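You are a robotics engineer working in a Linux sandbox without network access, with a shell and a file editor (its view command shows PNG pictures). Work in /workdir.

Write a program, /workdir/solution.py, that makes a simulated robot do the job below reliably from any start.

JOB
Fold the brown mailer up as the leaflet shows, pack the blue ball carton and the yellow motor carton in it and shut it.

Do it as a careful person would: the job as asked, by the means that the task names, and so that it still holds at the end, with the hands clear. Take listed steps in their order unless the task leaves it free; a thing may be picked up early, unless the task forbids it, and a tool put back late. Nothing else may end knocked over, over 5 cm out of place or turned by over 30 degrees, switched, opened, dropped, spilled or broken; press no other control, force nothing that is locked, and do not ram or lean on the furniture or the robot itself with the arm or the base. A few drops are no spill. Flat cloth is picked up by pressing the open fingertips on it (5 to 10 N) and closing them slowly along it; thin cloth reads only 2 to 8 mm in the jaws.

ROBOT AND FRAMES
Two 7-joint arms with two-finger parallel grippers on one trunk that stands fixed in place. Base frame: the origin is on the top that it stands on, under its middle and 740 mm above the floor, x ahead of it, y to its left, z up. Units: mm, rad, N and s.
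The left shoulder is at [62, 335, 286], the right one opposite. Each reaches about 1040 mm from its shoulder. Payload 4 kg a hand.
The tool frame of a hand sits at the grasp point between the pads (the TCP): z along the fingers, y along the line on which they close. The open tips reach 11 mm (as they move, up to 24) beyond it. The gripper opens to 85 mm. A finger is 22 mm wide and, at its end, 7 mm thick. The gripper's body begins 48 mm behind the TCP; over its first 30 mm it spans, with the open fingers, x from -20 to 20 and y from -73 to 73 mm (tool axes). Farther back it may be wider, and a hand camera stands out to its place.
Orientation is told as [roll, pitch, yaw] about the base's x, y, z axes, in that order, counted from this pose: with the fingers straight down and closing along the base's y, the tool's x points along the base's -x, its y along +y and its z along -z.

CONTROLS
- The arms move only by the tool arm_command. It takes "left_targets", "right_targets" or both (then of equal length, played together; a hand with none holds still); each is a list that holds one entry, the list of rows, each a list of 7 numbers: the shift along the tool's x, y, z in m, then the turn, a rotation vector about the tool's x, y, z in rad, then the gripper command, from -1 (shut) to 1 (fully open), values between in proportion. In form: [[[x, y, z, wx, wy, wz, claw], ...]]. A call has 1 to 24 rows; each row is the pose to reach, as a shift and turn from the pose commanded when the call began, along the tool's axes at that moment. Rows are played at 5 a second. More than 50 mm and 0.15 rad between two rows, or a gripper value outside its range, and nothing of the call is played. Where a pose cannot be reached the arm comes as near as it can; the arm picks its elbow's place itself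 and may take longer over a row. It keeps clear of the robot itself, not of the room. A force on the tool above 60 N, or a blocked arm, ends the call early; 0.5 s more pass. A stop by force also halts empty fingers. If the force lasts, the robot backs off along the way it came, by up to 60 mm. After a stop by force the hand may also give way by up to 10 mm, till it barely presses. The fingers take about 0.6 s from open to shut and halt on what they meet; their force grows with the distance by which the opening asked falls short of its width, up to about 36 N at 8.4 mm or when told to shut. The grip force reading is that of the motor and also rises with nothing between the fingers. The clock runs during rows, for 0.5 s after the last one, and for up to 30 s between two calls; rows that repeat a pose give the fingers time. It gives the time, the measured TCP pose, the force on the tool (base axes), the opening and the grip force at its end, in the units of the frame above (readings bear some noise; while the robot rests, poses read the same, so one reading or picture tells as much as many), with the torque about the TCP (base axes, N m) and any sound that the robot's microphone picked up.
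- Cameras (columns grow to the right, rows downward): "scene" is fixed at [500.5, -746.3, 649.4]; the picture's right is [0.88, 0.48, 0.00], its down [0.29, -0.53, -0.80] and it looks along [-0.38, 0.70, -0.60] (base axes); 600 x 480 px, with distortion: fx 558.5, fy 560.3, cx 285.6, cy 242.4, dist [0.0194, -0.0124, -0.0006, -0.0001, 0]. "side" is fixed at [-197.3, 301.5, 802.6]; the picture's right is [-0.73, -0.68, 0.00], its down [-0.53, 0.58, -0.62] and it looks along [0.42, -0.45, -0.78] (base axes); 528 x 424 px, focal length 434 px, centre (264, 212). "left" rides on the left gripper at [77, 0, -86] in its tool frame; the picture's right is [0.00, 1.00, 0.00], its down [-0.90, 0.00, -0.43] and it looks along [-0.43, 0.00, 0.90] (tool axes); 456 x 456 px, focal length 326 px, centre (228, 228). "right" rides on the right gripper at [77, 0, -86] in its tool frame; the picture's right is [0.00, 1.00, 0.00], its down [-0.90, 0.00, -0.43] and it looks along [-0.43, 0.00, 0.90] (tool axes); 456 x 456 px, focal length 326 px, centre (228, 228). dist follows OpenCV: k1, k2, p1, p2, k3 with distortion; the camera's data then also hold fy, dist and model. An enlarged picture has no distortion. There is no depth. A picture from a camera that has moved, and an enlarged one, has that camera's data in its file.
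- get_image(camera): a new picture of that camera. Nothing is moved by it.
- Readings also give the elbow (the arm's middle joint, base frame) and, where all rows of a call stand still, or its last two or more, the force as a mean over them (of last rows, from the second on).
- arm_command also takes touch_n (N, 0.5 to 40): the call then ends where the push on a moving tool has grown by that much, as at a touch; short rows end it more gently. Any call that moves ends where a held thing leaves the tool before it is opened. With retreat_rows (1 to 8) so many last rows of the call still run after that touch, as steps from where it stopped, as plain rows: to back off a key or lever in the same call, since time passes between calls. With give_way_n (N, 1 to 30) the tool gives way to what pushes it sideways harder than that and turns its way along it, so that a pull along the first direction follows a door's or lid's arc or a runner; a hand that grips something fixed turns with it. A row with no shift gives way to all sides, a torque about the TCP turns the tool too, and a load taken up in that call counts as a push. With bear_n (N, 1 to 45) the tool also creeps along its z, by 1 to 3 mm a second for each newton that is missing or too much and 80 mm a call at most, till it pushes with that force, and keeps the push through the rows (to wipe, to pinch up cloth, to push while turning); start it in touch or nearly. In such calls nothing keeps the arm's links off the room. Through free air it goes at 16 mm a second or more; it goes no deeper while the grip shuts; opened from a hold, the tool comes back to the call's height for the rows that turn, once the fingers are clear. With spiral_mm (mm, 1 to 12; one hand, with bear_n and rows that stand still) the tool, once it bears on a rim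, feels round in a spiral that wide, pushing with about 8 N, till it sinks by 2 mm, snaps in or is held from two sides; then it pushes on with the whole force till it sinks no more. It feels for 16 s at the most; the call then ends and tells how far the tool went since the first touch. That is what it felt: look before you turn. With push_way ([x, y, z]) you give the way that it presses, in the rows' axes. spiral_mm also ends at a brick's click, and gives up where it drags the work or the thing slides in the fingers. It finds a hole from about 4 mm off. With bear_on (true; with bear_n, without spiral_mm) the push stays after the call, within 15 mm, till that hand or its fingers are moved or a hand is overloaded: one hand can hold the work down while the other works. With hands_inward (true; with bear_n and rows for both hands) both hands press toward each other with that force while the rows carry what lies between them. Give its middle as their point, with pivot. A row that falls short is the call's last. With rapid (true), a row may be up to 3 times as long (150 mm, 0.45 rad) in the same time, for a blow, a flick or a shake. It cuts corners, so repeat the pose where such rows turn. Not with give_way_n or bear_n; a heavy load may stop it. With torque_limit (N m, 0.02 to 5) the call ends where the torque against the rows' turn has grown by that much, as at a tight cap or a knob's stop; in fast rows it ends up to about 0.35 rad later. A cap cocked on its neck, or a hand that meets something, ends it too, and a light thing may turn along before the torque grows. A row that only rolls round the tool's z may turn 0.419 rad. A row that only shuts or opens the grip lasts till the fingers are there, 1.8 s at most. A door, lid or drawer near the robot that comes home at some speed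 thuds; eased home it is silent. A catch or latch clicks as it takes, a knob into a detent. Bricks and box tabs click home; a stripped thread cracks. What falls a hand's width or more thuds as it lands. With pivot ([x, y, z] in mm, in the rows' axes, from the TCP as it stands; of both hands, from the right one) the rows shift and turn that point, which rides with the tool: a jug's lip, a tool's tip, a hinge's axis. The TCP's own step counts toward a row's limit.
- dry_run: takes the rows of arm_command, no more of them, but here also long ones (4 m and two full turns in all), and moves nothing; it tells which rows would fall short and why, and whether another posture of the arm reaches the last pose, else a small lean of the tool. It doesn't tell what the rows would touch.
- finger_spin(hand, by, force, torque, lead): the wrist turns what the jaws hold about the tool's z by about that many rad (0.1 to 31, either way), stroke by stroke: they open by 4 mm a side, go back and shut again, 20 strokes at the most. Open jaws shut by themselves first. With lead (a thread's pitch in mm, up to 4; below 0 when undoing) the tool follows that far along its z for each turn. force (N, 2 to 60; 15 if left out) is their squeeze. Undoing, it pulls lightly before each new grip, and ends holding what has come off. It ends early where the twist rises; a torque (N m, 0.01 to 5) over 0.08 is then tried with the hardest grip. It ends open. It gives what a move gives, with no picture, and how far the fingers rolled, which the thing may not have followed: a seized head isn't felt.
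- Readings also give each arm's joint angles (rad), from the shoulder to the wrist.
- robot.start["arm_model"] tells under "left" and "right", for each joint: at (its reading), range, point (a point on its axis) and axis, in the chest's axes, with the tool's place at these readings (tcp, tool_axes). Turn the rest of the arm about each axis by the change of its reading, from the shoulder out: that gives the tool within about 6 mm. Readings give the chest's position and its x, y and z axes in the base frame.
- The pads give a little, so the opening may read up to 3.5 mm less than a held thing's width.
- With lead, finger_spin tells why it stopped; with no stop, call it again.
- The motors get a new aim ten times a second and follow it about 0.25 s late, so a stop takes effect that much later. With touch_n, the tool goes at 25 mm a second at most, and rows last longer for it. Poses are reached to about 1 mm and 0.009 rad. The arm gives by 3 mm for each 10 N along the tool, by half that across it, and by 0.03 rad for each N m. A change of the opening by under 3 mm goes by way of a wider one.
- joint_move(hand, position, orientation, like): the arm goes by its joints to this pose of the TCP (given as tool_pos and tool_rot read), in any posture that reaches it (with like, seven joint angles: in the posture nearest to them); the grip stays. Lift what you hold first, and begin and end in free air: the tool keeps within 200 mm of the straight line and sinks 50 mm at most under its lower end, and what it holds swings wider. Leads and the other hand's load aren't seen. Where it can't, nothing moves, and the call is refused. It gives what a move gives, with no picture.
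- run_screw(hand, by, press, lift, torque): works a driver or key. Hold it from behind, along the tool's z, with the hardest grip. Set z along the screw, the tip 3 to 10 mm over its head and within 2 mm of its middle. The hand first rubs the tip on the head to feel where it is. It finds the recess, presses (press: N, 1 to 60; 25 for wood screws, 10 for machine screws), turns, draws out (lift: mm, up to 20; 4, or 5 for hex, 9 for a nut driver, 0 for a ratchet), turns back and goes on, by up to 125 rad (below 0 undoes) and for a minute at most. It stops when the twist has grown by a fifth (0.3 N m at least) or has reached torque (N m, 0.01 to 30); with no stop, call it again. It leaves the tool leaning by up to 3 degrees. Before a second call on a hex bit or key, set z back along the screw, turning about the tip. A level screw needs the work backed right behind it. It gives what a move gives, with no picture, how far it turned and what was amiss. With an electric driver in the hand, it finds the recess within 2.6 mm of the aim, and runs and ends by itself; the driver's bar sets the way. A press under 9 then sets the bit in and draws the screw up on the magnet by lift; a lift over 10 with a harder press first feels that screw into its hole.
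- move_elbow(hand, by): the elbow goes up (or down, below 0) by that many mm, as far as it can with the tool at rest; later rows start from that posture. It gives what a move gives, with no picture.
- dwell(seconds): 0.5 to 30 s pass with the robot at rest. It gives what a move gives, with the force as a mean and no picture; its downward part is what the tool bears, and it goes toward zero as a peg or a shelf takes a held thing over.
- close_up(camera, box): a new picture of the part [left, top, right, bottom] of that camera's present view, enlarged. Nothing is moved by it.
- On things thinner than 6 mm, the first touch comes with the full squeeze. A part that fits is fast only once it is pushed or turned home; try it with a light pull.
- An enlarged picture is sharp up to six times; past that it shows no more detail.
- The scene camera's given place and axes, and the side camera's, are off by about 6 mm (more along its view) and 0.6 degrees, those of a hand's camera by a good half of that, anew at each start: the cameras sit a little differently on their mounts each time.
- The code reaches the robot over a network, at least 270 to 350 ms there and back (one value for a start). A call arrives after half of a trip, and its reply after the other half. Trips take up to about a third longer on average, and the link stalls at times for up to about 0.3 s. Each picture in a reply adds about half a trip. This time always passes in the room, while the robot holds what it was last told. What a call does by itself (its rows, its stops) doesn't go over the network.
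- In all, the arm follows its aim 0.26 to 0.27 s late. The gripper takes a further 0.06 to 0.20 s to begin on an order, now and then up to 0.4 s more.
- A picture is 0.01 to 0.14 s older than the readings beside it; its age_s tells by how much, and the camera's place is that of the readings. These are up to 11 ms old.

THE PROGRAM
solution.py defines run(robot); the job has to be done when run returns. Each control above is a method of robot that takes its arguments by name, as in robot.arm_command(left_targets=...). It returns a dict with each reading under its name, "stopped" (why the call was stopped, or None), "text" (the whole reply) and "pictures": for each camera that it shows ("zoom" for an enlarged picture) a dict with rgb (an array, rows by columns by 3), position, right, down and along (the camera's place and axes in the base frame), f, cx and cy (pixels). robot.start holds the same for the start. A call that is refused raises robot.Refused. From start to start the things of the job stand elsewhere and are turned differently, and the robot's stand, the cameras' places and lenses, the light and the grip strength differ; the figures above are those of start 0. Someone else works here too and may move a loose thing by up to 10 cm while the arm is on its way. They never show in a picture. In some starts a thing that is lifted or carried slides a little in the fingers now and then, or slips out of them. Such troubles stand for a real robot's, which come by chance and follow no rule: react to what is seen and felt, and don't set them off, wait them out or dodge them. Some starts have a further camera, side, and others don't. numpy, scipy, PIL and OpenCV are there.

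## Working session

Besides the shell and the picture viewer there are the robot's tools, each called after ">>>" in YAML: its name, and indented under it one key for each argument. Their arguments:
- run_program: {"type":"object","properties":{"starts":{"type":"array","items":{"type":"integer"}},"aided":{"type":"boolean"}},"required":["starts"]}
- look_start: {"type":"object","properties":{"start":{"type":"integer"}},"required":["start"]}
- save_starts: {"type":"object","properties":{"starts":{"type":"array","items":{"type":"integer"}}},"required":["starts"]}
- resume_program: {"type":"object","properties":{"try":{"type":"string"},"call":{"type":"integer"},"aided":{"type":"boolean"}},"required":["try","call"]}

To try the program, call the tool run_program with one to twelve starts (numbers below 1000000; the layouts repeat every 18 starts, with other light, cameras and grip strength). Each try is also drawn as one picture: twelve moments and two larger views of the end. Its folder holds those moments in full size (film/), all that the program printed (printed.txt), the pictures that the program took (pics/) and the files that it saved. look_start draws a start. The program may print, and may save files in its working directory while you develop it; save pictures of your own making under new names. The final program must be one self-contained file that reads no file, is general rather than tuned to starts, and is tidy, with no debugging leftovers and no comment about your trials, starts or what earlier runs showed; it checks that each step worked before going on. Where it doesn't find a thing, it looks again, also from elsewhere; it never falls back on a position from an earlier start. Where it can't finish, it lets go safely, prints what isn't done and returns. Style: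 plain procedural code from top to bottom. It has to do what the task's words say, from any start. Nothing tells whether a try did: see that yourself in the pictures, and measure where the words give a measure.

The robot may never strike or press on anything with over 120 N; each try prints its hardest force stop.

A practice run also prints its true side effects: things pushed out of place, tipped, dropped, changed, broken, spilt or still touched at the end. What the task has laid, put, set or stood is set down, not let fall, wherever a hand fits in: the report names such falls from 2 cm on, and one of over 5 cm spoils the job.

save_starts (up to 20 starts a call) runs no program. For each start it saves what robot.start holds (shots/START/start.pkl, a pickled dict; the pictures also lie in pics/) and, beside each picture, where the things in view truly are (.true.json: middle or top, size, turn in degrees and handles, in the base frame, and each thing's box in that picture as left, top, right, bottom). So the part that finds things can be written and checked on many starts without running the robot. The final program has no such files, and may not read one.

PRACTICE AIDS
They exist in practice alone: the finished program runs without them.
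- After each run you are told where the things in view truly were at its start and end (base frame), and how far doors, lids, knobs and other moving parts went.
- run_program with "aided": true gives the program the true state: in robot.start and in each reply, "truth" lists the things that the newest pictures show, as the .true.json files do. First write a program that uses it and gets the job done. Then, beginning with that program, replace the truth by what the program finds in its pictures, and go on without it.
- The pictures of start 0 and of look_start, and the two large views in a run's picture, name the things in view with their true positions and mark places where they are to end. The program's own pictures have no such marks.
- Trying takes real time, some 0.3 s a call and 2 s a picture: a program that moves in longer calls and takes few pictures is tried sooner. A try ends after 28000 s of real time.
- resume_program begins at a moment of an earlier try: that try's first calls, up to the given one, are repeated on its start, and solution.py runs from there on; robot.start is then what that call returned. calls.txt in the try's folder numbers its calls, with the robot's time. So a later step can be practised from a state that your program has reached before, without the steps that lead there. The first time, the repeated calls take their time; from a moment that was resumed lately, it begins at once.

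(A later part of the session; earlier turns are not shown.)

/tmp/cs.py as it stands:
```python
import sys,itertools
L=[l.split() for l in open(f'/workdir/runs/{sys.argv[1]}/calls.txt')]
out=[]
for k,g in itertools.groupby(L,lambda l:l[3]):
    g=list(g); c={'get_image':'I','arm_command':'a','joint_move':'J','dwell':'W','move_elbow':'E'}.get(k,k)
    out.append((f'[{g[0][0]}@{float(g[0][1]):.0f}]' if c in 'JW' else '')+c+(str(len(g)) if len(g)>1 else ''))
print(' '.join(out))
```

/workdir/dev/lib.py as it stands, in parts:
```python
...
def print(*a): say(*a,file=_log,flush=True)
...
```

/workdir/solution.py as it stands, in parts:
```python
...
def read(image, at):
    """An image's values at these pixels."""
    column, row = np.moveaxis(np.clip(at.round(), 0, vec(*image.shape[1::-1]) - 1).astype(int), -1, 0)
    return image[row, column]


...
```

```bash
cd /workdir; md5sum solution.py /tmp/solution_071.py; ls runs | tail -5; grep -c "development overlay" solution.py; python3 -c "import ast;ast.parse(open('solution.py').read());print('ok')"
```

```text
4fe012fa780c1a7c3fede0f166f8fa7e  solution.py
4fe012fa780c1a7c3fede0f166f8fa7e  /tmp/solution_071.py
070_start1057
070_start1058
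070_start1059
070_start1060
070_start1061
0
ok
```

>>> run_program:
  starts: [1062,1063,1064,1065,1066,1067,1068,1069,1070,1071,1072,1073]

```text
start 1062: the program ran to its end; ended at 342 s after 120 calls; force stops 0; side effects: spares mailer on the floor; picture: runs/071_start1062/film.png
truly, at the start (base frame, mm): brown mailer middle [229.0, -193.0, 2.0], turned 63.0 degrees; blue ball carton middle [104.0, 119.0, 13.0], turned 3.0 degrees; brown mailer inside top [225.0, -191.0, 3.0], turned 63.0 degrees; yellow motor carton middle [94.0, 195.0, 14.0], turned 12.0 degrees; brown mailer right inner wall middle [316.0, -23.0, 2.0], turned to -0.0 degrees (shut 90.0, open 0.0); brown mailer right front ear middle [355.0, -130.0, 2.0], turned to -0.0 degrees (shut 90.0, open 0.0); brown mailer right outer wall middle [286.0, -83.0, 2.0], turned to 0.0 degrees (shut 90.0, open 0.0); brown mailer left front ear middle [251.0, -332.0, 2.0], turned to -0.0 degrees (shut 90.0, open 0.0); brown mailer front wall middle [304.0, -232.0, 2.0], turned to -0.0 degrees (shut 90.0, open 0.0); brown mailer right back ear middle [207.0, -54.0, 2.0], turned to 0.0 degrees (shut 90.0, open 0.0)
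truly, at the end (base frame, mm): brown mailer middle [847.0, -52.0, -698.0], turned -38.0 degrees; blue ball carton middle [104.0, 119.0, 13.0], turned 3.0 degrees; brown mailer inside top [845.0, -55.0, -700.0], turned -38.0 degrees; yellow motor carton middle [94.0, 195.0, 14.0], turned 12.0 degrees; order tray middle [99.0, 157.0, 5.0], turned 7.0 degrees
truly, parts that move: brown mailer right inner wall turns from 90 (shut) to 0 (open) degrees: -0 at the start, -0 to -0 on the way, 0 at the end; brown mailer right front ear turns from 90 (shut) to 0 (open) degrees: -0 at the start, -16.7 to -0 on the way, -4.6 at the end; brown mailer right outer wall turns from 90 (shut) to 0 (open) degrees: 0 at the start, 0 to 0.4 on the way, 0.3 at the end; brown mailer left front ear turns from 90 (shut) to 0 (open) degrees: -0 at the start, -16.7 to -0 on the way, -4.6 at the end; brown mailer front wall turns from 90 (shut) to 0 (open) degrees: -0 at the start, -0 to 142.5 on the way, 67.3 at the end; brown mailer right back ear turns from 90 (shut) to 0 (open) degrees: 0 at the start, 0 to 0.4 on the way, 0.4 at the end; brown mailer back wall turns from 90 (shut) to 0 (open) degrees: -0 at the start, -0.5 to 0.6 on the way, -0.5 at the end; brown mailer right lid wing turns from 90 (shut) to 0 (open) degrees: 0 at the start, 0 to 0 on the way, 0 at the end
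Trying again, since the card is not between the fingers.
Trying again, since the mailer was not found, or does not look as it should.
Trying again, since the mailer was not found, or does not look as it should.
Trying again, since the mailer was not found, or does not look as it should.
Stopped, since the mailer was not found, or does not look as it should. Not done: raising the back wall, folding in the first two ears, folding in the other two ears, locking the first side wall, locking the other side wall, packing the blue carton, packing the yellow carton, folding the first wing, folding the other wing, shutting the lid.

start 1063: the program ran to its end; ended at 1045 s after 510 calls; force stops 0; side effects: none; picture: runs/071_start1063/film.png
truly, at the start (base frame, mm): brown mailer middle [246.0, -104.0, 2.0], turned 81.0 degrees; blue ball carton middle [267.0, 330.0, 13.0], turned 109.0 degrees; brown mailer inside top [242.0, -104.0, 3.0], turned 81.0 degrees; yellow motor carton middle [197.0, 299.0, 14.0], turned 119.0 degrees; brown mailer right front ear middle [345.0, -5.0, 2.0], turned to -0.0 degrees (shut 90.0, open 0.0); brown mailer front wall middle [329.0, -117.0, 2.0], turned to -0.0 degrees (shut 90.0, open 0.0); brown mailer right outer wall middle [265.0, 18.0, 2.0], turned to 0.0 degrees (shut 90.0, open 0.0); brown mailer right wall top middle [270.0, 52.0, 2.0], turned to -0.0 degrees (shut 90.0, open 0.0); brown mailer right inner wall middle [275.0, 85.0, 2.0], turned to -0.0 degrees (shut 90.0, open 0.0); brown mailer left front ear middle [311.0, -229.0, 2.0], turned to -0.0 degrees (shut 90.0, open 0.0); brown mailer right back ear middle [181.0, 21.0, 2.0], turned to 0.0 degrees (shut 90.0, open 0.0); brown mailer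 back wall middle [162.0, -91.0, 2.0], turned to -0.0 degrees (shut 90.0, open 0.0); brown mailer left outer wall middle [227.0, -227.0, 2.0], turned to 0.0 degrees (shut 90.0, open 0.0); brown mailer left wall top middle [222.0, -260.0, 2.0], turned to -0.0 degrees (shut 90.0, open 0.0); brown mailer left back ear middle [146.0, -204.0, 2.0], turned to 0.0 degrees (shut 90.0, open 0.0); brown mailer right lid wing middle [96.0, 25.0, 2.0], turned to 0.0 degrees (shut 90.0, open 0.0)
truly, at the end (base frame, mm): brown mailer middle [255.0, -171.0, 2.0], turned 169.0 degrees; brown mailer left wall top middle [343.0, -188.0, 63.0], turned to 88.8 degrees (shut 90.0, open 0.0); brown mailer back wall middle [244.0, -223.0, 32.0], turned to 91.3 degrees (shut 90.0, open 0.0); brown mailer left lid wing middle [332.0, -187.0, 38.0], turned to 97.5 degrees (shut 90.0, open 0.0); brown mailer left outer wall middle [347.0, -189.0, 32.0], turned to 89.5 degrees (shut 90.0, open 0.0); brown mailer left inner wall middle [340.0, -188.0, 33.0], turned to 90.6 degrees (shut 90.0, open 0.0); brown mailer lid middle [255.0, -171.0, 60.0], turned to 91.3 degrees (shut 90.0, open 0.0); brown mailer right wall top middle [166.0, -153.0, 62.0], turned to 92.7 degrees (shut 90.0, open 0.0); brown mailer front wall middle [266.0, -117.0, 32.0], turned to 89.1 degrees (shut 90.0, open 0.0); brown mailer tuck flap middle [265.0, -120.0, 31.0], turned to 88.3 degrees (shut 90.0, open 0.0); order tray middle [232.0, 315.0, 5.0], turned 114.0 degrees; brown mailer right inner wall middle [170.0, -154.0, 32.0], turned to 86.6 degrees (shut 90.0, open 0.0); brown mailer right outer wall middle [163.0, -152.0, 32.0], turned to 89.6 degrees (shut 90.0, open 0.0)
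truly, parts that move: brown mailer right front ear turns from 90 (shut) to 0 (open) degrees: -0 at the start, -14.8 to 153.1 on the way, 89.5 at the end; brown mailer front wall turns from 90 (shut) to 0 (open) degrees: -0 at the start, -0 to 142 on the way, 89.1 at the end; brown mailer right outer wall turns from 90 (shut) to 0 (open) degrees: 0 at the start, -0.2 to 90.4 on the way, 89.6 at the end; brown mailer right wall top turns from 90 (shut) to 0 (open) degrees: -0 at the start, -0 to 99 on the way, 92.7 at the end; brown mailer right inner wall turns from 90 (shut) to 0 (open) degrees: -0 at the start, -0 to 108.6 on the way, 86.6 at the end; brown mailer left front ear turns from 90 (shut) to 0 (open) degrees: -0 at the start, -14.8 to 151.4 on the way, 89.5 at the end; brown mailer right back ear turns from 90 (shut) to 0 (open) degrees: 0 at the start, -60.9 to 146 on the way, 89.5 at the end; brown mailer back wall turns from 90 (shut) to 0 (open) degrees: -0 at the start, -0.3 to 157.6 on the way, 91.3 at the end
The mailer is folded, packed and shut.

start 1064: the program ran to its end; ended at 1098 s after 507 calls; force stops 0; side effects: none; picture: runs/071_start1064/film.png
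truly, at the start (base frame, mm): brown mailer middle [249.0, 201.0, 2.0], turned 85.0 degrees; blue ball carton middle [136.0, 632.0, 13.0], turned 135.0 degrees; brown mailer inside top [245.0, 201.0, 3.0], turned 85.0 degrees; yellow motor carton middle [87.0, 574.0, 14.0], turned 145.0 degrees; order tray middle [111.0, 603.0, 5.0], turned 140.0 degrees; brown mailer left front ear middle [321.0, 80.0, 2.0], turned to -0.0 degrees (shut 90.0, open 0.0); brown mailer left wall top middle [234.0, 44.0, 2.0], turned to -0.0 degrees (shut 90.0, open 0.0); brown mailer left inner wall middle [232.0, 10.0, 2.0], turned to -0.0 degrees (shut 90.0, open 0.0); brown mailer left outer wall middle [238.0, 77.0, 2.0], turned to 0.0 degrees (shut 90.0, open 0.0); brown mailer front wall middle [332.0, 193.0, 2.0], turned to -0.0 degrees (shut 90.0, open 0.0); brown mailer left back ear middle [156.0, 95.0, 2.0], turned to 0.0 degrees (shut 90.0, open 0.0); brown mailer back wall middle [164.0, 208.0, 2.0], turned to -0.0 degrees (shut 90.0, open 0.0); brown mailer right front ear middle [341.0, 307.0, 2.0], turned to -0.0 degrees (shut 90.0, open 0.0); brown mailer left lid wing middle [72.0, 112.0, 2.0], turned to 0.0 degrees (shut 90.0, open 0.0)
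truly, at the end (base frame, mm): brown mailer left wall top middle [320.0, -192.0, 63.0], turned to 89.2 degrees (shut 90.0, open 0.0); brown mailer back wall middle [229.0, -243.0, 32.0], turned to 91.3 degrees (shut 90.0, open 0.0); brown mailer left lid wing middle [309.0, -192.0, 38.0], turned to 99.3 degrees (shut 90.0, open 0.0); brown mailer lid middle [230.0, -190.0, 60.0], turned to 91.3 degrees (shut 90.0, open 0.0); brown mailer left outer wall middle [324.0, -192.0, 32.0], turned to 89.5 degrees (shut 90.0, open 0.0); brown mailer left inner wall middle [317.0, -191.0, 33.0], turned to 90.2 degrees (shut 90.0, open 0.0); brown mailer right wall top middle [140.0, -188.0, 63.0], turned to 90.3 degrees (shut 90.0, open 0.0); brown mailer tuck flap middle [231.0, -139.0, 31.0], turned to 88.3 degrees (shut 90.0, open 0.0); brown mailer front wall middle [231.0, -135.0, 32.0], turned to 89.1 degrees (shut 90.0, open 0.0); brown mailer right inner wall middle [144.0, -188.0, 33.0], turned to 89.1 degrees (shut 90.0, open 0.0); brown mailer right outer wall middle [137.0, -188.0, 32.0], turned to 89.5 degrees (shut 90.0, open 0.0)
truly, parts that move: brown mailer left front ear turns from 90 (shut) to 0 (open) degrees: -0 at the start, -12.2 to 148.3 on the way, 89.5 at the end; brown mailer left wall top turns from 90 (shut) to 0 (open) degrees: -0 at the start, -0 to 99 on the way, 89.2 at the end; brown mailer left inner wall turns from 90 (shut) to 0 (open) degrees: -0 at the start, -0 to 109.5 on the way, 90.2 at the end; brown mailer left outer wall turns from 90 (shut) to 0 (open) degrees: 0 at the start, 0 to 90.4 on the way, 89.5 at the end; brown mailer front wall turns from 90 (shut) to 0 (open) degrees: -0 at the start, -0 to 140.8 on the way, 89.1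 at the end; brown mailer left back ear turns from 90 (shut) to 0 (open) degrees: 0 at the start, -70.2 to 150.4 on the way, 89.5 at the end; brown mailer back wall turns from 90 (shut) to 0 (open) degrees: -0 at the start, -0.5 to 160.1 on the way, 91.3 at the end; brown mailer right front ear turns from 90 (shut) to 0 (open) degrees: -0 at the start, -12.2 to 146.4 on the way, 89.5 at the end
The mailer is folded, packed and shut.

start 1065: the program ran to its end; ended at 1200 s after 537 calls; force stops 0; side effects: none; picture: runs/071_start1065/film.png
truly, at the start (base frame, mm): brown mailer middle [236.0, -146.0, 2.0], turned 106.0 degrees; blue ball carton middle [243.0, 179.0, 13.0], turned -34.0 degrees; brown mailer inside top [232.0, -147.0, 3.0], turned 106.0 degrees; yellow motor carton middle [279.0, 245.0, 14.0], turned -24.0 degrees; brown mailer left front ear middle [348.0, -232.0, 2.0], turned to -0.0 degrees (shut 90.0, open 0.0); order tray middle [261.0, 212.0, 5.0], turned -29.0 degrees; brown mailer left wall top middle [281.0, -297.0, 2.0], turned to -0.0 degrees (shut 90.0, open 0.0); brown mailer left inner wall middle [290.0, -329.0, 2.0], turned to -0.0 degrees (shut 90.0, open 0.0); brown mailer front wall middle [317.0, -122.0, 2.0], turned to -0.0 degrees (shut 90.0, open 0.0); brown mailer left outer wall middle [271.0, -265.0, 2.0], turned to 0.0 degrees (shut 90.0, open 0.0); brown mailer right front ear middle [284.0, -13.0, 2.0], turned to -0.0 degrees (shut 90.0, open 0.0); brown mailer right inner wall middle [182.0, 37.0, 2.0], turned to -0.0 degrees (shut 90.0, open 0.0); brown mailer left back ear middle [189.0, -278.0, 2.0], turned to 0.0 degrees (shut 90.0, open 0.0); brown mailer right wall top middle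 [192.0, 6.0, 2.0], turned to -0.0 degrees (shut 90.0, open 0.0)
truly, at the end (base frame, mm): brown mailer middle [242.0, -166.0, 2.0], turned 179.0 degrees; brown mailer left wall top middle [332.0, -168.0, 63.0], turned to 89.5 degrees (shut 90.0, open 0.0); brown mailer left lid wing middle [321.0, -169.0, 38.0], turned to 96.2 degrees (shut 90.0, open 0.0); brown mailer lid middle [242.0, -166.0, 60.0], turned to 91.3 degrees (shut 90.0, open 0.0); brown mailer back wall middle [240.0, -219.0, 32.0], turned to 91.3 degrees (shut 90.0, open 0.0); brown mailer left outer wall middle [335.0, -168.0, 32.0], turned to 89.5 degrees (shut 90.0, open 0.0); brown mailer left inner wall middle [328.0, -168.0, 33.0], turned to 89.9 degrees (shut 90.0, open 0.0); brown mailer right wall top middle [151.0, -164.0, 62.0], turned to 91.7 degrees (shut 90.0, open 0.0); order tray middle [261.0, 212.0, 5.0], turned -29.0 degrees; brown mailer tuck flap middle [243.0, -115.0, 31.0], turned to 88.3 degrees (shut 90.0, open 0.0); brown mailer front wall middle [243.0, -112.0, 32.0], turned to 89.1 degrees (shut 90.0, open 0.0); brown mailer right inner wall middle [155.0, -164.0, 32.0], turned to 87.6 degrees (shut 90.0, open 0.0); brown mailer right outer wall middle [148.0, -164.0, 32.0], turned to 89.6 degrees (shut 90.0, open 0.0)
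truly, parts that move: brown mailer left front ear turns from 90 (shut) to 0 (open) degrees: -0 at the start, -13.4 to 145.5 on the way, 89.5 at the end; brown mailer left wall top turns from 90 (shut) to 0 (open) degrees: -0 at the start, -0 to 98 on the way, 89.5 at the end; brown mailer left inner wall turns from 90 (shut) to 0 (open) degrees: -0 at the start, -0 to 109.2 on the way, 89.9 at the end; brown mailer front wall turns from 90 (shut) to 0 (open) degrees: -0 at the start, -0 to 141.3 on the way, 89.1 at the end; brown mailer left outer wall turns from 90 (shut) to 0 (open) degrees: 0 at the start, -1.6 to 90.5 on the way, 89.5 at the end; brown mailer right front ear turns from 90 (shut) to 0 (open) degrees: -0 at the start, -13.4 to 144.5 on the way, 89.5 at the end; brown mailer right inner wall turns from 90 (shut) to 0 (open) degrees: -0 at the start, -0 to 108.4 on the way, 87.6 at the end; brown mailer left back ear turns from 90 (shut) to 0 (open) degrees: 0 at the start, -71.3 to 156 on the way, 89.5 at the end
Trying again, since the yellow carton is not in the fingers.
The mailer is folded, packed and shut.

start 1066: the program ran to its end; ended at 968 s after 457 calls; force stops 0; side effects: none; picture: runs/071_start1066/film.png
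truly, at the start (base frame, mm): brown mailer middle [223.0, -61.0, 2.0], turned 72.0 degrees; blue ball carton middle [403.0, 282.0, 13.0], turned -122.0 degrees; brown mailer inside top [220.0, -60.0, 3.0], turned 72.0 degrees; yellow motor carton middle [471.0, 247.0, 14.0], turned -112.0 degrees; order tray middle [437.0, 265.0, 5.0], turned -117.0 degrees; brown mailer front wall middle [303.0, -87.0, 2.0], turned to -0.0 degrees (shut 90.0, open 0.0); brown mailer right front ear middle [337.0, 21.0, 2.0], turned to -0.0 degrees (shut 90.0, open 0.0); brown mailer right inner wall middle [282.0, 120.0, 2.0], turned to -0.0 degrees (shut 90.0, open 0.0); brown mailer left front ear middle [268.0, -195.0, 2.0], turned to -0.0 degrees (shut 90.0, open 0.0); brown mailer right wall top middle [272.0, 89.0, 2.0], turned to -0.0 degrees (shut 90.0, open 0.0); brown mailer right outer wall middle [261.0, 57.0, 2.0], turned to 0.0 degrees (shut 90.0, open 0.0); brown mailer left outer wall middle [185.0, -180.0, 2.0], turned to 0.0 degrees (shut 90.0, open 0.0); brown mailer left wall top middle [175.0, -212.0, 2.0], turned to -0.0 degrees (shut 90.0, open 0.0); brown mailer back wall middle [143.0, -36.0, 2.0], turned to -0.0 degrees (shut 90.0, open 0.0); brown mailer right back ear middle [179.0, 72.0, 2.0], turned to 0.0 degrees (shut 90.0, open 0.0); brown mailer left inner wall middle [165.0, -243.0, 2.0], turned to -0.0 degrees (shut 90.0, open 0.0)
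truly, at the end (base frame, mm): brown mailer middle [305.0, -37.0, 2.0], turned 173.0 degrees; brown mailer left wall top middle [395.0, -48.0, 63.0], turned to 86.3 degrees (shut 90.0, open 0.0); brown mailer front wall middle [312.0, 17.0, 32.0], turned to 89.1 degrees (shut 90.0, open 0.0); brown mailer tuck flap middle [311.0, 14.0, 31.0], turned to 88.3 degrees (shut 90.0, open 0.0); brown mailer back wall middle [299.0, -90.0, 32.0], turned to 91.3 degrees (shut 90.0, open 0.0); brown mailer lid middle [305.0, -38.0, 60.0], turned to 91.3 degrees (shut 90.0, open 0.0); brown mailer right wall top middle [216.0, -27.0, 63.0], turned to 86.2 degrees (shut 90.0, open 0.0); brown mailer left lid wing middle [383.0, -47.0, 38.0], turned to 98.3 degrees (shut 90.0, open 0.0); order tray middle [437.0, 265.0, 5.0], turned -117.0 degrees; brown mailer left inner wall middle [391.0, -47.0, 33.0], turned to 93.1 degrees (shut 90.0, open 0.0); brown mailer left outer wall middle [398.0, -48.0, 32.0], turned to 89.6 degrees (shut 90.0, open 0.0); brown mailer right lid wing middle [227.0, -29.0, 38.0], turned to 98.5 degrees (shut 90.0, open 0.0); brown mailer right inner wall middle [219.0, -27.0, 33.0], turned to 93.1 degrees (shut 90.0, open 0.0); brown mailer right outer wall middle [212.0, -26.0, 32.0], turned to 89.6 degrees (shut 90.0, open 0.0)
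truly, parts that move: brown mailer front wall turns from 90 (shut) to 0 (open) degrees: -0 at the start, -0 to 141.6 on the way, 89.1 at the end; brown mailer right front ear turns from 90 (shut) to 0 (open) degrees: -0 at the start, -13.8 to 145.3 on the way, 89.5 at the end; brown mailer right inner wall turns from 90 (shut) to 0 (open) degrees: -0 at the start, -0 to 109.1 on the way, 93.1 at the end; brown mailer left front ear turns from 90 (shut) to 0 (open) degrees: -0 at the start, -13.8 to 144.8 on the way, 89.5 at the end; brown mailer right wall top turns from 90 (shut) to 0 (open) degrees: -0 at the start, -0 to 98.1 on the way, 86.2 at the end; brown mailer right outer wall turns from 90 (shut) to 0 (open) degrees: 0 at the start, 0 to 90.4 on the way, 89.6 at the end; brown mailer left outer wall turns from 90 (shut) to 0 (open) degrees: 0 at the start, -0.1 to 90.4 on the way, 89.6 at the end; brown mailer left wall top turns from 90 (shut) to 0 (open) degrees: -0 at the start, -0 to 98.7 on the way, 86.3 at the end
The mailer is folded, packed and shut.

start 1067: the program ran to its end; ended at 1088 s after 541 calls; force stops 0; side effects: none; picture: runs/071_start1067/film.png
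truly, at the start (base frame, mm): brown mailer middle [230.0, 211.0, 2.0], turned 99.0 degrees; blue ball carton middle [182.0, 597.0, 13.0], turned 117.0 degrees; brown mailer inside top [226.0, 211.0, 3.0], turned 99.0 degrees; yellow motor carton middle [118.0, 557.0, 14.0], turned 126.0 degrees; brown mailer left front ear middle [330.0, 112.0, 2.0], turned to -0.0 degrees (shut 90.0, open 0.0); brown mailer left inner wall middle [261.0, 23.0, 2.0], turned to -0.0 degrees (shut 90.0, open 0.0); brown mailer left wall top middle [255.0, 55.0, 2.0], turned to -0.0 degrees (shut 90.0, open 0.0); brown mailer left outer wall middle [250.0, 89.0, 2.0], turned to 0.0 degrees (shut 90.0, open 0.0); brown mailer left back ear middle [166.0, 86.0, 2.0], turned to 0.0 degrees (shut 90.0, open 0.0); brown mailer front wall middle [313.0, 225.0, 2.0], turned to -0.0 degrees (shut 90.0, open 0.0); order tray middle [150.0, 577.0, 5.0], turned 122.0 degrees; brown mailer back wall middle [146.0, 198.0, 2.0], turned to -0.0 degrees (shut 90.0, open 0.0); brown mailer left lid wing middle [81.0, 81.0, 2.0], turned to 0.0 degrees (shut 90.0, open 0.0); brown mailer right front ear middle [293.0, 337.0, 2.0], turned to -0.0 degrees (shut 90.0, open 0.0); brown mailer lid middle [64.0, 184.0, 2.0], turned to -0.0 degrees (shut 90.0, open 0.0); brown mailer right inner wall middle [199.0, 400.0, 2.0], turned to -0.0 degrees (shut 90.0, open 0.0)
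truly, at the end (base frame, mm): brown mailer right wall top middle [341.0, 198.0, 63.0], turned to 87.1 degrees (shut 90.0, open 0.0); brown mailer back wall middle [243.0, 236.0, 32.0], turned to 91.3 degrees (shut 90.0, open 0.0); brown mailer right lid wing middle [330.0, 197.0, 38.0], turned to 95.9 degrees (shut 90.0, open 0.0); brown mailer lid middle [252.0, 184.0, 60.0], turned to 91.3 degrees (shut 90.0, open 0.0); brown mailer right outer wall middle [344.0, 198.0, 32.0], turned to 89.5 degrees (shut 90.0, open 0.0); brown mailer right inner wall middle [337.0, 197.0, 33.0], turned to 92.2 degrees (shut 90.0, open 0.0); brown mailer left wall top middle [163.0, 170.0, 62.0], turned to 92.9 degrees (shut 90.0, open 0.0); brown mailer front wall middle [260.0, 130.0, 32.0], turned to 89.1 degrees (shut 90.0, open 0.0); order tray middle [150.0, 577.0, 5.0], turned 122.0 degrees; brown mailer left inner wall middle [166.0, 170.0, 32.0], turned to 86.4 degrees (shut 90.0, open 0.0); brown mailer left outer wall middle [159.0, 169.0, 32.0], turned to 89.6 degrees (shut 90.0, open 0.0)
truly, parts that move: brown mailer left front ear turns from 90 (shut) to 0 (open) degrees: -0 at the start, -13.5 to 147.8 on the way, 89.5 at the end; brown mailer left inner wall turns from 90 (shut) to 0 (open) degrees: -0 at the start, -0 to 108.7 on the way, 86.4 at the end; brown mailer left wall top turns from 90 (shut) to 0 (open) degrees: -0 at the start, -0 to 99.5 on the way, 92.9 at the end; brown mailer left outer wall turns from 90 (shut) to 0 (open) degrees: 0 at the start, -0.2 to 90.4 on the way, 89.6 at the end; brown mailer left back ear turns from 90 (shut) to 0 (open) degrees: 0 at the start, -54 to 149.3 on the way, 89.4 at the end; brown mailer front wall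 turns from 90 (shut) to 0 (open) degrees: -0 at the start, -0 to 141.4 on the way, 89.1 at the end; brown mailer back wall turns from 90 (shut) to 0 (open) degrees: -0 at the start, -0.4 to 155.5 on the way, 91.3 at the end; brown mailer left lid wing turns from 90 (shut) to 0 (open) degrees: 0 at the start, 0 to 165.8 on the way, 96.7 at the end
Trying again, since the fingers came down on something beside the yellow carton.
The mailer is folded, packed and shut.

start 1068: the program ran to its end; ended at 989 s after 478 calls; force stops 0; side effects: none; picture: runs/071_start1068/film.png
truly, at the start (base frame, mm): brown mailer middle [189.0, -193.0, 2.0], turned 37.0 degrees; blue ball carton middle [457.0, 121.0, 13.0], turned -57.0 degrees; brown mailer inside top [187.0, -190.0, 3.0], turned 37.0 degrees; yellow motor carton middle [517.0, 168.0, 14.0], turned -48.0 degrees; order tray middle [487.0, 144.0, 5.0], turned -52.0 degrees; brown mailer right inner wall middle [343.0, -79.0, 2.0], turned to -0.0 degrees (shut 90.0, open 0.0); brown mailer right front ear middle [330.0, -192.0, 2.0], turned to -0.0 degrees (shut 90.0, open 0.0); brown mailer right wall top middle [316.0, -99.0, 2.0], turned to -0.0 degrees (shut 90.0, open 0.0); brown mailer front wall middle [240.0, -261.0, 2.0], turned to -0.0 degrees (shut 90.0, open 0.0); brown mailer right back ear middle [231.0, -58.0, 2.0], turned to 0.0 degrees (shut 90.0, open 0.0); brown mailer right outer wall middle [289.0, -119.0, 2.0], turned to 0.0 degrees (shut 90.0, open 0.0); brown mailer right lid wing middle [173.0, 4.0, 2.0], turned to 0.0 degrees (shut 90.0, open 0.0); brown mailer left front ear middle [148.0, -328.0, 2.0], turned to -0.0 degrees (shut 90.0, open 0.0)
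truly, at the end (base frame, mm): brown mailer middle [221.0, -85.0, 2.0], turned -66.0 degrees; brown mailer right wall top middle [257.0, -167.0, 63.0], turned to 88.1 degrees (shut 90.0, open 0.0); brown mailer lid middle [221.0, -84.0, 60.0], turned to 91.3 degrees (shut 90.0, open 0.0); brown mailer right lid wing middle [253.0, -156.0, 38.0], turned to 98.2 degrees (shut 90.0, open 0.0); brown mailer back wall middle [269.0, -63.0, 32.0], turned to 91.3 degrees (shut 90.0, open 0.0); brown mailer right outer wall middle [258.0, -170.0, 32.0], turned to 89.5 degrees (shut 90.0, open 0.0); brown mailer right inner wall middle [256.0, -164.0, 33.0], turned to 91.2 degrees (shut 90.0, open 0.0); brown mailer left wall top middle [184.0, -2.0, 63.0], turned to 88.0 degrees (shut 90.0, open 0.0); order tray middle [487.0, 144.0, 5.0], turned -52.0 degrees; brown mailer left outer wall middle [183.0, 1.0, 32.0], turned to 89.5 degrees (shut 90.0, open 0.0); brown mailer left inner wall middle [186.0, -6.0, 33.0], turned to 91.3 degrees (shut 90.0, open 0.0); brown mailer tuck flap middle [174.0, -105.0, 31.0], turned to 88.3 degrees (shut 90.0, open 0.0); brown mailer front wall middle [171.0, -107.0, 32.0], turned to 89.1 degrees (shut 90.0, open 0.0)
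truly, parts that move: brown mailer right inner wall turns from 90 (shut) to 0 (open) degrees: -0 at the start, -0 to 109 on the way, 91.2 at the end; brown mailer right front ear turns from 90 (shut) to 0 (open) degrees: -0 at the start, -14.6 to 142.7 on the way, 89.5 at the end; brown mailer right wall top turns from 90 (shut) to 0 (open) degrees: -0 at the start, -0 to 98 on the way, 88.1 at the end; brown mailer front wall turns from 90 (shut) to 0 (open) degrees: -0 at the start, -0 to 141.9 on the way, 89.1 at the end; brown mailer right back ear turns from 90 (shut) to 0 (open) degrees: 0 at the start, -74 to 151.5 on the way, 89.5 at the end; brown mailer right outer wall turns from 90 (shut) to 0 (open) degrees: 0 at the start, 0 to 90.4 on the way, 89.5 at the end; brown mailer right lid wing turns from 90 (shut) to 0 (open) degrees: 0 at the start, 0 to 167.4 on the way, 98.2 at the end; brown mailer left front ear turns from 90 (shut) to 0 (open) degrees: -0 at the start, -14.6 to 144.8 on the way, 89.5 at the end
The mailer is folded, packed and shut.

start 1069: the program ran to its end; ended at 1309 s after 650 calls; force stops 0; side effects: none; picture: runs/071_start1069/film.png
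truly, at the start (base frame, mm): brown mailer middle [265.0, 201.0, 2.0], turned 96.0 degrees; blue ball carton middle [171.0, 616.0, 13.0], turned 146.0 degrees; brown mailer inside top [261.0, 200.0, 3.0], turned 96.0 degrees; yellow motor carton middle [133.0, 549.0, 14.0], turned 155.0 degrees; order tray middle [152.0, 583.0, 5.0], turned 150.0 degrees; brown mailer left inner wall middle [286.0, 11.0, 2.0], turned to -0.0 degrees (shut 90.0, open 0.0); brown mailer left front ear middle [360.0, 97.0, 2.0], turned to -0.0 degrees (shut 90.0, open 0.0); brown mailer left wall top middle [282.0, 44.0, 2.0], turned to -0.0 degrees (shut 90.0, open 0.0); brown mailer left outer wall middle [279.0, 78.0, 2.0], turned to 0.0 degrees (shut 90.0, open 0.0); brown mailer left back ear middle [195.0, 79.0, 2.0], turned to 0.0 degrees (shut 90.0, open 0.0); brown mailer front wall middle [349.0, 210.0, 2.0], turned to -0.0 degrees (shut 90.0, open 0.0); brown mailer back wall middle [181.0, 192.0, 2.0], turned to -0.0 degrees (shut 90.0, open 0.0); brown mailer left lid wing middle [110.0, 79.0, 2.0], turned to 0.0 degrees (shut 90.0, open 0.0); brown mailer right front ear middle [336.0, 323.0, 2.0], turned to -0.0 degrees (shut 90.0, open 0.0); brown mailer right inner wall middle [245.0, 391.0, 2.0], turned to -0.0 degrees (shut 90.0, open 0.0); brown mailer lid middle [99.0, 183.0, 2.0], turned to -0.0 degrees (shut 90.0, open 0.0)
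truly, at the end (base frame, mm): brown mailer back wall middle [239.0, 252.0, 32.0], turned to 91.3 degrees (shut 90.0, open 0.0); brown mailer right wall top middle [306.0, 171.0, 63.0], turned to 87.3 degrees (shut 90.0, open 0.0); brown mailer lid middle [221.0, 202.0, 60.0], turned to 91.3 degrees (shut 90.0, open 0.0); brown mailer right lid wing middle [296.0, 175.0, 38.0], turned to 96.5 degrees (shut 90.0, open 0.0); brown mailer right inner wall middle [303.0, 172.0, 33.0], turned to 92.0 degrees (shut 90.0, open 0.0); brown mailer right outer wall middle [309.0, 170.0, 32.0], turned to 89.5 degrees (shut 90.0, open 0.0); brown mailer left wall top middle [136.0, 232.0, 62.0], turned to 93.2 degrees (shut 90.0, open 0.0); brown mailer left inner wall middle [140.0, 230.0, 32.0], turned to 86.1 degrees (shut 90.0, open 0.0); brown mailer left outer wall middle [133.0, 233.0, 32.0], turned to 89.6 degrees (shut 90.0, open 0.0); brown mailer tuck flap middle [204.0, 153.0, 31.0], turned to 88.3 degrees (shut 90.0, open 0.0); brown mailer front wall middle [203.0, 150.0, 32.0], turned to 89.1 degrees (shut 90.0, open 0.0); order tray middle [152.0, 583.0, 5.0], turned 151.0 degrees
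truly, parts that move: brown mailer left inner wall turns from 90 (shut) to 0 (open) degrees: -0 at the start, -0 to 110 on the way, 86.1 at the end; brown mailer left front ear turns from 90 (shut) to 0 (open) degrees: -0 at the start, -12.4 to 140.8 on the way, 89.5 at the end; brown mailer left wall top turns from 90 (shut) to 0 (open) degrees: -0 at the start, -0 to 98.3 on the way, 93.2 at the end; brown mailer left outer wall turns from 90 (shut) to 0 (open) degrees: 0 at the start, -0.1 to 90.4 on the way, 89.6 at the end; brown mailer left back ear turns from 90 (shut) to 0 (open) degrees: 0 at the start, -69.4 to 147.8 on the way, 89.5 at the end; brown mailer front wall turns from 90 (shut) to 0 (open) degrees: -0 at the start, -0 to 140.9 on the way, 89.1 at the end; brown mailer back wall turns from 90 (shut) to 0 (open) degrees: -0 at the start, -0.4 to 159.8 on the way, 91.3 at the end; brown mailer left lid wing turns from 90 (shut) to 0 (open) degrees: 0 at the start, 0 to 165.2 on the way, 96.3 at the end
Trying again, since the left hand did not get through.
Trying again, since the left hand did not get through.
Trying again, since the left hand did not get through.
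The mailer is folded, packed and shut.

start 1070: the program ran to its end; ended at 1012 s after 419 calls; force stops 1, the hardest at 60 N; side effects: none; picture: runs/071_start1070/film.png
truly, at the start (base frame, mm): brown mailer middle [260.0, -197.0, 2.0], turned 85.0 degrees; blue ball carton middle [82.0, 139.0, 13.0], turned 67.0 degrees; brown mailer inside top [256.0, -197.0, 3.0], turned 85.0 degrees; yellow motor carton middle [10.0, 162.0, 14.0], turned 77.0 degrees; brown mailer left front ear middle [333.0, -318.0, 2.0], turned to -0.0 degrees (shut 90.0, open 0.0); brown mailer right front ear middle [353.0, -91.0, 2.0], turned to -0.0 degrees (shut 90.0, open 0.0); brown mailer left inner wall middle [243.0, -388.0, 2.0], turned to -0.0 degrees (shut 90.0, open 0.0); brown mailer left wall top middle [246.0, -355.0, 2.0], turned to -0.0 degrees (shut 90.0, open 0.0); brown mailer left outer wall middle [249.0, -321.0, 2.0], turned to 0.0 degrees (shut 90.0, open 0.0); brown mailer right inner wall middle [276.0, -7.0, 2.0], turned to -0.0 degrees (shut 90.0, open 0.0); brown mailer right wall top middle [274.0, -40.0, 2.0], turned to -0.0 degrees (shut 90.0, open 0.0); brown mailer front wall middle [344.0, -205.0, 2.0], turned to -0.0 degrees (shut 90.0, open 0.0); brown mailer right outer wall middle [271.0, -74.0, 2.0], turned to 0.0 degrees (shut 90.0, open 0.0)
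truly, at the end (base frame, mm): brown mailer middle [280.0, -373.0, 2.0], turned 82.0 degrees; blue ball carton middle [272.0, -398.0, 12.0], turned -8.0 degrees; brown mailer inside top [276.0, -373.0, 3.0], turned 82.0 degrees; yellow motor carton middle [28.0, 155.0, 22.0], turned 80.0 degrees; order tray middle [46.0, 151.0, 5.0], turned 72.0 degrees; mailer leaflet middle [-195.0, -186.0, 133.0], turned 87.0 degrees
truly, parts that move: brown mailer left front ear turns from 90 (shut) to 0 (open) degrees: -0 at the start, -14.5 to 143.1 on the way, 89.5 at the end; brown mailer right front ear turns from 90 (shut) to 0 (open) degrees: -0 at the start, -14.5 to 145.8 on the way, 89.5 at the end; brown mailer left inner wall turns from 90 (shut) to 0 (open) degrees: -0 at the start, -0.2 to 108.3 on the way, 89.1 at the end; brown mailer left wall top turns from 90 (shut) to 0 (open) degrees: -0 at the start, -0.3 to 98.9 on the way, 90.2 at the end; brown mailer left outer wall turns from 90 (shut) to 0 (open) degrees: 0 at the start, -0.1 to 90.4 on the way, 89.5 at the end; brown mailer right inner wall turns from 90 (shut) to 0 (open) degrees: -0 at the start, -0 to 107.4 on the way, 87.4 at the end; brown mailer right wall top turns from 90 (shut) to 0 (open) degrees: -0 at the start, -0 to 99.1 on the way, 91.9 at the end; brown mailer front wall turns from 90 (shut) to 0 (open) degrees: -0 at the start, -0 to 141.9 on the way, 90.3 at the end
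Trying again, since the yellow carton is not in the fingers.
Trying again, since the yellow carton was not found.
Trying again, since the yellow carton is not in the fingers.
Trying again, since the yellow carton is not in the fingers.
Stopped, since the yellow carton is not in the fingers. Not done: packing the yellow carton, folding the first wing, folding the other wing, shutting the lid.

start 1071: the program ran to its end; ended at 1068 s after 523 calls; force stops 0; side effects: none; picture: runs/071_start1071/film.png
truly, at the start (base frame, mm): brown mailer middle [149.0, 158.0, 2.0], turned 51.0 degrees; blue ball carton middle [97.0, 605.0, 13.0], turned -146.0 degrees; brown mailer inside top [145.0, 160.0, 3.0], turned 51.0 degrees; yellow motor carton middle [144.0, 546.0, 14.0], turned -137.0 degrees; brown mailer right front ear middle [285.0, 194.0, 2.0], turned to -0.0 degrees (shut 90.0, open 0.0); brown mailer front wall middle [214.0, 105.0, 2.0], turned to -0.0 degrees (shut 90.0, open 0.0); order tray middle [121.0, 576.0, 5.0], turned -142.0 degrees; brown mailer left front ear middle [142.0, 17.0, 2.0], turned to -0.0 degrees (shut 90.0, open 0.0); brown mailer right outer wall middle [226.0, 254.0, 2.0], turned to 0.0 degrees (shut 90.0, open 0.0); brown mailer right wall top middle [248.0, 281.0, 2.0], turned to -0.0 degrees (shut 90.0, open 0.0); brown mailer right inner wall middle [268.0, 307.0, 2.0], turned to -0.0 degrees (shut 90.0, open 0.0); brown mailer left outer wall middle [71.0, 61.0, 2.0], turned to 0.0 degrees (shut 90.0, open 0.0); brown mailer right back ear middle [155.0, 299.0, 2.0], turned to 0.0 degrees (shut 90.0, open 0.0); brown mailer left wall top middle [49.0, 35.0, 2.0], turned to -0.0 degrees (shut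 90.0, open 0.0); brown mailer back wall middle [83.0, 211.0, 2.0], turned to -0.0 degrees (shut 90.0, open 0.0); brown mailer left inner wall middle [29.0, 9.0, 2.0], turned to -0.0 degrees (shut 90.0, open 0.0)
truly, at the end (base frame, mm): brown mailer left wall top middle [281.0, -184.0, 62.0], turned to 92.8 degrees (shut 90.0, open 0.0); brown mailer left lid wing middle [270.0, -187.0, 38.0], turned to 97.7 degrees (shut 90.0, open 0.0); brown mailer left outer wall middle [284.0, -184.0, 32.0], turned to 89.6 degrees (shut 90.0, open 0.0); brown mailer left inner wall middle [277.0, -185.0, 32.0], turned to 86.6 degrees (shut 90.0, open 0.0); brown mailer lid middle [191.0, -194.0, 60.0], turned to 91.3 degrees (shut 90.0, open 0.0); brown mailer back wall middle [197.0, -247.0, 32.0], turned to 91.3 degrees (shut 90.0, open 0.0); brown mailer right wall top middle [101.0, -204.0, 62.0], turned to 92.7 degrees (shut 90.0, open 0.0); brown mailer tuck flap middle [186.0, -143.0, 31.0], turned to 88.3 degrees (shut 90.0, open 0.0); brown mailer front wall middle [185.0, -140.0, 32.0], turned to 89.1 degrees (shut 90.0, open 0.0); brown mailer right inner wall middle [105.0, -203.0, 32.0], turned to 86.7 degrees (shut 90.0, open 0.0); brown mailer right outer wall middle [98.0, -204.0, 32.0], turned to 89.6 degrees (shut 90.0, open 0.0)
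truly, parts that move: brown mailer right front ear turns from 90 (shut) to 0 (open) degrees: -0 at the start, -14.7 to 145.8 on the way, 89.5 at the end; brown mailer front wall turns from 90 (shut) to 0 (open) degrees: -0 at the start, -0 to 142 on the way, 89.1 at the end; brown mailer left front ear turns from 90 (shut) to 0 (open) degrees: -0 at the start, -14.7 to 144.6 on the way, 89.5 at the end; brown mailer right outer wall turns from 90 (shut) to 0 (open) degrees: 0 at the start, -1.2 to 90.4 on the way, 89.6 at the end; brown mailer right wall top turns from 90 (shut) to 0 (open) degrees: -0 at the start, -0 to 98.7 on the way, 92.7 at the end; brown mailer right inner wall turns from 90 (shut) to 0 (open) degrees: -0 at the start, -0 to 109.4 on the way, 86.7 at the end; brown mailer left outer wall turns from 90 (shut) to 0 (open) degrees: 0 at the start, -0.3 to 90.4 on the way, 89.6 at the end; brown mailer right back ear turns from 90 (shut) to 0 (open) degrees: 0 at the start, -41.7 to 147.9 on the way, 89.5 at the end
The mailer is folded, packed and shut.

start 1072: the program ran to its end; ended at 951 s after 423 calls; force stops 0; side effects: none; picture: runs/071_start1072/film.png
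truly, at the start (base frame, mm): brown mailer middle [275.0, 163.0, 2.0], turned 73.0 degrees; blue ball carton middle [192.0, 583.0, 13.0], turned 113.0 degrees; brown mailer inside top [271.0, 164.0, 3.0], turned 73.0 degrees; yellow motor carton middle [125.0, 547.0, 14.0], turned 123.0 degrees; order tray middle [158.0, 565.0, 5.0], turned 118.0 degrees; brown mailer left front ear middle [320.0, 30.0, 2.0], turned to -0.0 degrees (shut 90.0, open 0.0); brown mailer front wall middle [355.0, 138.0, 2.0], turned to -0.0 degrees (shut 90.0, open 0.0); brown mailer left outer wall middle [238.0, 45.0, 2.0], turned to 0.0 degrees (shut 90.0, open 0.0); brown mailer left wall top middle [228.0, 12.0, 2.0], turned to -0.0 degrees (shut 90.0, open 0.0); brown mailer left inner wall middle [218.0, -19.0, 2.0], turned to -0.0 degrees (shut 90.0, open 0.0); brown mailer right front ear middle [388.0, 247.0, 2.0], turned to -0.0 degrees (shut 90.0, open 0.0); brown mailer left back ear middle [162.0, 79.0, 2.0], turned to 0.0 degrees (shut 90.0, open 0.0); brown mailer back wall middle [194.0, 188.0, 2.0], turned to -0.0 degrees (shut 90.0, open 0.0); brown mailer right outer wall middle [312.0, 281.0, 2.0], turned to 0.0 degrees (shut 90.0, open 0.0); brown mailer right wall top middle [322.0, 314.0, 2.0], turned to -0.0 degrees (shut 90.0, open 0.0); brown mailer right back ear middle [229.0, 296.0, 2.0], turned to 0.0 degrees (shut 90.0, open 0.0)
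truly, at the end (base frame, mm): brown mailer left wall top middle [329.0, 132.0, 63.0], turned to 87.8 degrees (shut 90.0, open 0.0); order tray middle [158.0, 565.0, 5.0], turned 118.0 degrees; brown mailer left outer wall middle [330.0, 129.0, 32.0], turned to 89.5 degrees (shut 90.0, open 0.0); brown mailer left inner wall middle [328.0, 136.0, 33.0], turned to 91.5 degrees (shut 90.0, open 0.0); brown mailer right wall top middle [289.0, 308.0, 62.0], turned to 93.4 degrees (shut 90.0, open 0.0); brown mailer right outer wall middle [288.0, 311.0, 32.0], turned to 89.6 degrees (shut 90.0, open 0.0)
truly, parts that move: brown mailer left front ear turns from 90 (shut) to 0 (open) degrees: -0 at the start, -15.5 to 143.9 on the way, 89.5 at the end; brown mailer front wall turns from 90 (shut) to 0 (open) degrees: -0 at the start, -0 to 142.1 on the way, 89.1 at the end; brown mailer left outer wall turns from 90 (shut) to 0 (open) degrees: 0 at the start, -0.1 to 90.4 on the way, 89.5 at the end; brown mailer left wall top turns from 90 (shut) to 0 (open) degrees: -0 at the start, -0 to 99.1 on the way, 87.8 at the end; brown mailer left inner wall turns from 90 (shut) to 0 (open) degrees: -0 at the start, -0 to 109 on the way, 91.5 at the end; brown mailer right front ear turns from 90 (shut) to 0 (open) degrees: -0 at the start, -15.5 to 149.2 on the way, 89.5 at the end; brown mailer left back ear turns from 90 (shut) to 0 (open) degrees: 0 at the start, -65.7 to 145.6 on the way, 89.4 at the end; brown mailer back wall turns from 90 (shut) to 0 (open) degrees: -0 at the start, -0.4 to 159 on the way, 91.3 at the end
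The mailer is folded, packed and shut.

start 1073: the program ran to its end; ended at 1330 s after 628 calls; force stops 0; side effects: none; picture: runs/071_start1073/film.png
truly, at the start (base frame, mm): brown mailer middle [38.0, -157.0, 2.0], turned -93.0 degrees; blue ball carton middle [133.0, -586.0, 13.0], turned -108.0 degrees; brown mailer inside top [42.0, -157.0, 3.0], turned -93.0 degrees; yellow motor carton middle [207.0, -604.0, 14.0], turned -98.0 degrees; mailer leaflet middle [422.0, -35.0, 133.0], turned -74.0 degrees; order tray middle [170.0, -595.0, 5.0], turned -103.0 degrees; brown mailer left lid wing middle [211.0, -62.0, 2.0], turned to 0.0 degrees (shut 90.0, open 0.0); brown mailer tuck flap middle [285.0, -170.0, 2.0], turned to -0.0 degrees (shut 90.0, open 0.0); brown mailer lid middle [206.0, -166.0, 2.0], turned to -0.0 degrees (shut 90.0, open 0.0); brown mailer left back ear middle [127.0, -48.0, 2.0], turned to 0.0 degrees (shut 90.0, open 0.0); brown mailer back wall middle [123.0, -162.0, 2.0], turned to -0.0 degrees (shut 90.0, open 0.0); brown mailer right lid wing middle [201.0, -270.0, 2.0], turned to 0.0 degrees (shut 90.0, open 0.0); brown mailer right inner wall middle [28.0, -348.0, 2.0], turned to -0.0 degrees (shut 90.0, open 0.0); brown mailer left inner wall middle [48.0, 34.0, 2.0], turned to -0.0 degrees (shut 90.0, open 0.0); brown mailer left outer wall middle [45.0, -33.0, 2.0], turned to 0.0 degrees (shut 90.0, open 0.0); brown mailer right wall top middle [30.0, -315.0, 2.0], turned to -0.0 degrees (shut 90.0, open 0.0)
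truly, at the end (base frame, mm): mailer leaflet middle [422.0, -35.0, 133.0], turned -74.0 degrees; brown mailer left wall top middle [311.0, -211.0, 63.0], turned to 89.3 degrees (shut 90.0, open 0.0); brown mailer left lid wing middle [301.0, -211.0, 38.0], turned to 95.0 degrees (shut 90.0, open 0.0); brown mailer left outer wall middle [314.0, -211.0, 32.0], turned to 89.5 degrees (shut 90.0, open 0.0); brown mailer back wall middle [217.0, -258.0, 32.0], turned to 91.3 degrees (shut 90.0, open 0.0); brown mailer left inner wall middle [307.0, -211.0, 33.0], turned to 90.0 degrees (shut 90.0, open 0.0); brown mailer lid middle [221.0, -205.0, 60.0], turned to 91.3 degrees (shut 90.0, open 0.0); brown mailer right wall top middle [131.0, -198.0, 62.0], turned to 91.3 degrees (shut 90.0, open 0.0); brown mailer tuck flap middle [225.0, -153.0, 31.0], turned to 88.3 degrees (shut 90.0, open 0.0); brown mailer front wall middle [225.0, -150.0, 32.0], turned to 89.1 degrees (shut 90.0, open 0.0); order tray middle [170.0, -595.0, 5.0], turned -103.0 degrees; brown mailer right inner wall middle [135.0, -198.0, 32.0], turned to 88.0 degrees (shut 90.0, open 0.0); brown mailer right outer wall middle [128.0, -197.0, 32.0], turned to 89.5 degrees (shut 90.0, open 0.0)
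truly, parts that move: brown mailer left lid wing turns from 90 (shut) to 0 (open) degrees: 0 at the start, 0 to 162.4 on the way, 95 at the end; brown mailer tuck flap turns from 90 (shut) to 0 (open) degrees: -0 at the start, -0.1 to 115.2 on the way, 88.3 at the end; brown mailer lid turns from 90 (shut) to 0 (open) degrees: -0 at the start, -1.9 to 91.3 on the way, 91.3 at the end; brown mailer left back ear turns from 90 (shut) to 0 (open) degrees: 0 at the start, -52 to 151.5 on the way, 89.4 at the end; brown mailer back wall turns from 90 (shut) to 0 (open) degrees: -0 at the start, -0.6 to 154.9 on the way, 91.3 at the end; brown mailer right lid wing turns from 90 (shut) to 0 (open) degrees: 0 at the start, 0 to 166.8 on the way, 95.4 at the end; brown mailer right inner wall turns from 90 (shut) to 0 (open) degrees: -0 at the start, -0 to 109.2 on the way, 88 at the end; brown mailer left inner wall turns from 90 (shut) to 0 (open) degrees: -0 at the start, -0 to 108.1 on the way, 90 at the end
Trying again, since the right hand did not get through.
Trying again, since the yellow carton is not in the fingers.
The mailer is folded, packed and shut.
```

```bash
cd /workdir; md5sum solution.py; python3 /tmp/cs.py 071_start1062; python3 /tmp/cs.py 071_start1070 | tail -c 600; ls runs/071_start1062/pics | grep png | tr '\n' ' '; echo; ls runs/071_start1070/pics | grep png | tail -60 | tr '\n' ' '
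```

```text
4fe012fa780c1a7c3fede0f166f8fa7e  solution.py
I4 [5@7]J a I a I a I a I a I a I3 [20@42]J a [22@59]J a I a I a I a I a I a I3 [37@93]J2 I4 a5 [48@112]J a6 [55@142]W a5 I4 [65@164]J2 I4 a6 E a E a E a4 [86@215]J I3 [90@227]J I [92@234]J I5 [98@247]J I [100@264]J I [102@278]J I4 [107@287]J I [109@298]J I [111@310]J I4 [116@319]J I [118@330]J I [120@342]J
3 [134@323]W a3 [138@335]W a2 I3 a E I3 a3 [152@358]J2 I3 a4 I2 [163@386]J a3 [167@398]W a3 [171@410]W a2 I3 a2 I3 a3 [185@439]J2 I4 a3 [194@459]J a6 [201@477]J a5 I3 a13 I3 [226@529]J a I3 a3 [234@541]J2 I3 a3 [242@564]J a5 I4 a13 I4 a3 I2 [274@627]J I [276@632]J3 a I a4 [285@658]J a6 I3 a4 I5 a [305@693]J I [307@706]J I3 a4 I3 a3 [321@728]J3 a I a5 I2 [333@768]J2 I3 [338@781]J I [340@785]J2 I [343@794]J2 I7 [352@809]J4 I [357@827]J2 I [360@835]J2 I [363@847]J3 a I a5 I2 [375@896]J I3 [379@901]J I [381@905]J2 I [384@913]J3 a I a5 I2 [396@964]J I3 [400@969]J I [402@973]J2 I [405@981]J3 a I a5
000_left.png 000_right.png 000_scene.png 000_side.png 001_scene.png 002_side.png 003_left.png 004_right.png 008_left.png 010_left.png 013_left.png 016_left.png 018_left.png 021_left.png 022_scene.png 023_side.png 030_right.png 032_right.png 035_right.png 038_right.png 040_right.png 043_right.png 044_scene.png 045_side.png 049_scene.png 050_side.png 051_left.png 052_right.png 078_scene.png 079_side.png 080_left.png 081_right.png 086_scene.png 087_side.png 088_left.png 089_right.png 109_scene.png 110_side.png 111_right.png 113_left.png 116_right.png 117_scene.png 118_side.png 119_left.png 120_right.png 122_right.png 125_right.png 128_scene.png 129_side.png 130_left.png 131_right.png 133_right.png 136_right.png 138_scene.png 139_side.png 140_left.png 141_right.png 143_right.png 146_right.png 
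280_left.png 281_right.png 296_scene.png 297_side.png 298_left.png 299_right.png 303_scene.png 304_side.png 306_left.png 311_right.png 324_scene.png 325_side.png 326_right.png 331_scene.png 332_side.png 333_right.png 334_scene.png 335_side.png 338_right.png 340_scene.png 341_side.png 342_right.png 347_scene.png 348_side.png 349_right.png 357_right.png 364_scene.png 365_side.png 368_right.png 369_scene.png 370_side.png 372_right.png 375_left.png 378_left.png 379_scene.png 380_side.png 381_scene.png 382_side.png 383_left.png 384_right.png 393_left.png 396_right.png 399_left.png 406_right.png 412_scene.png 413_side.png 415_right.png 416_scene.png 417_side.png 419_right.png 422_left.png 427_right.png 434_scene.png 435_side.png 437_right.png 438_scene.png 439_side.png 441_right.png 444_left.png 449_right.png 
```

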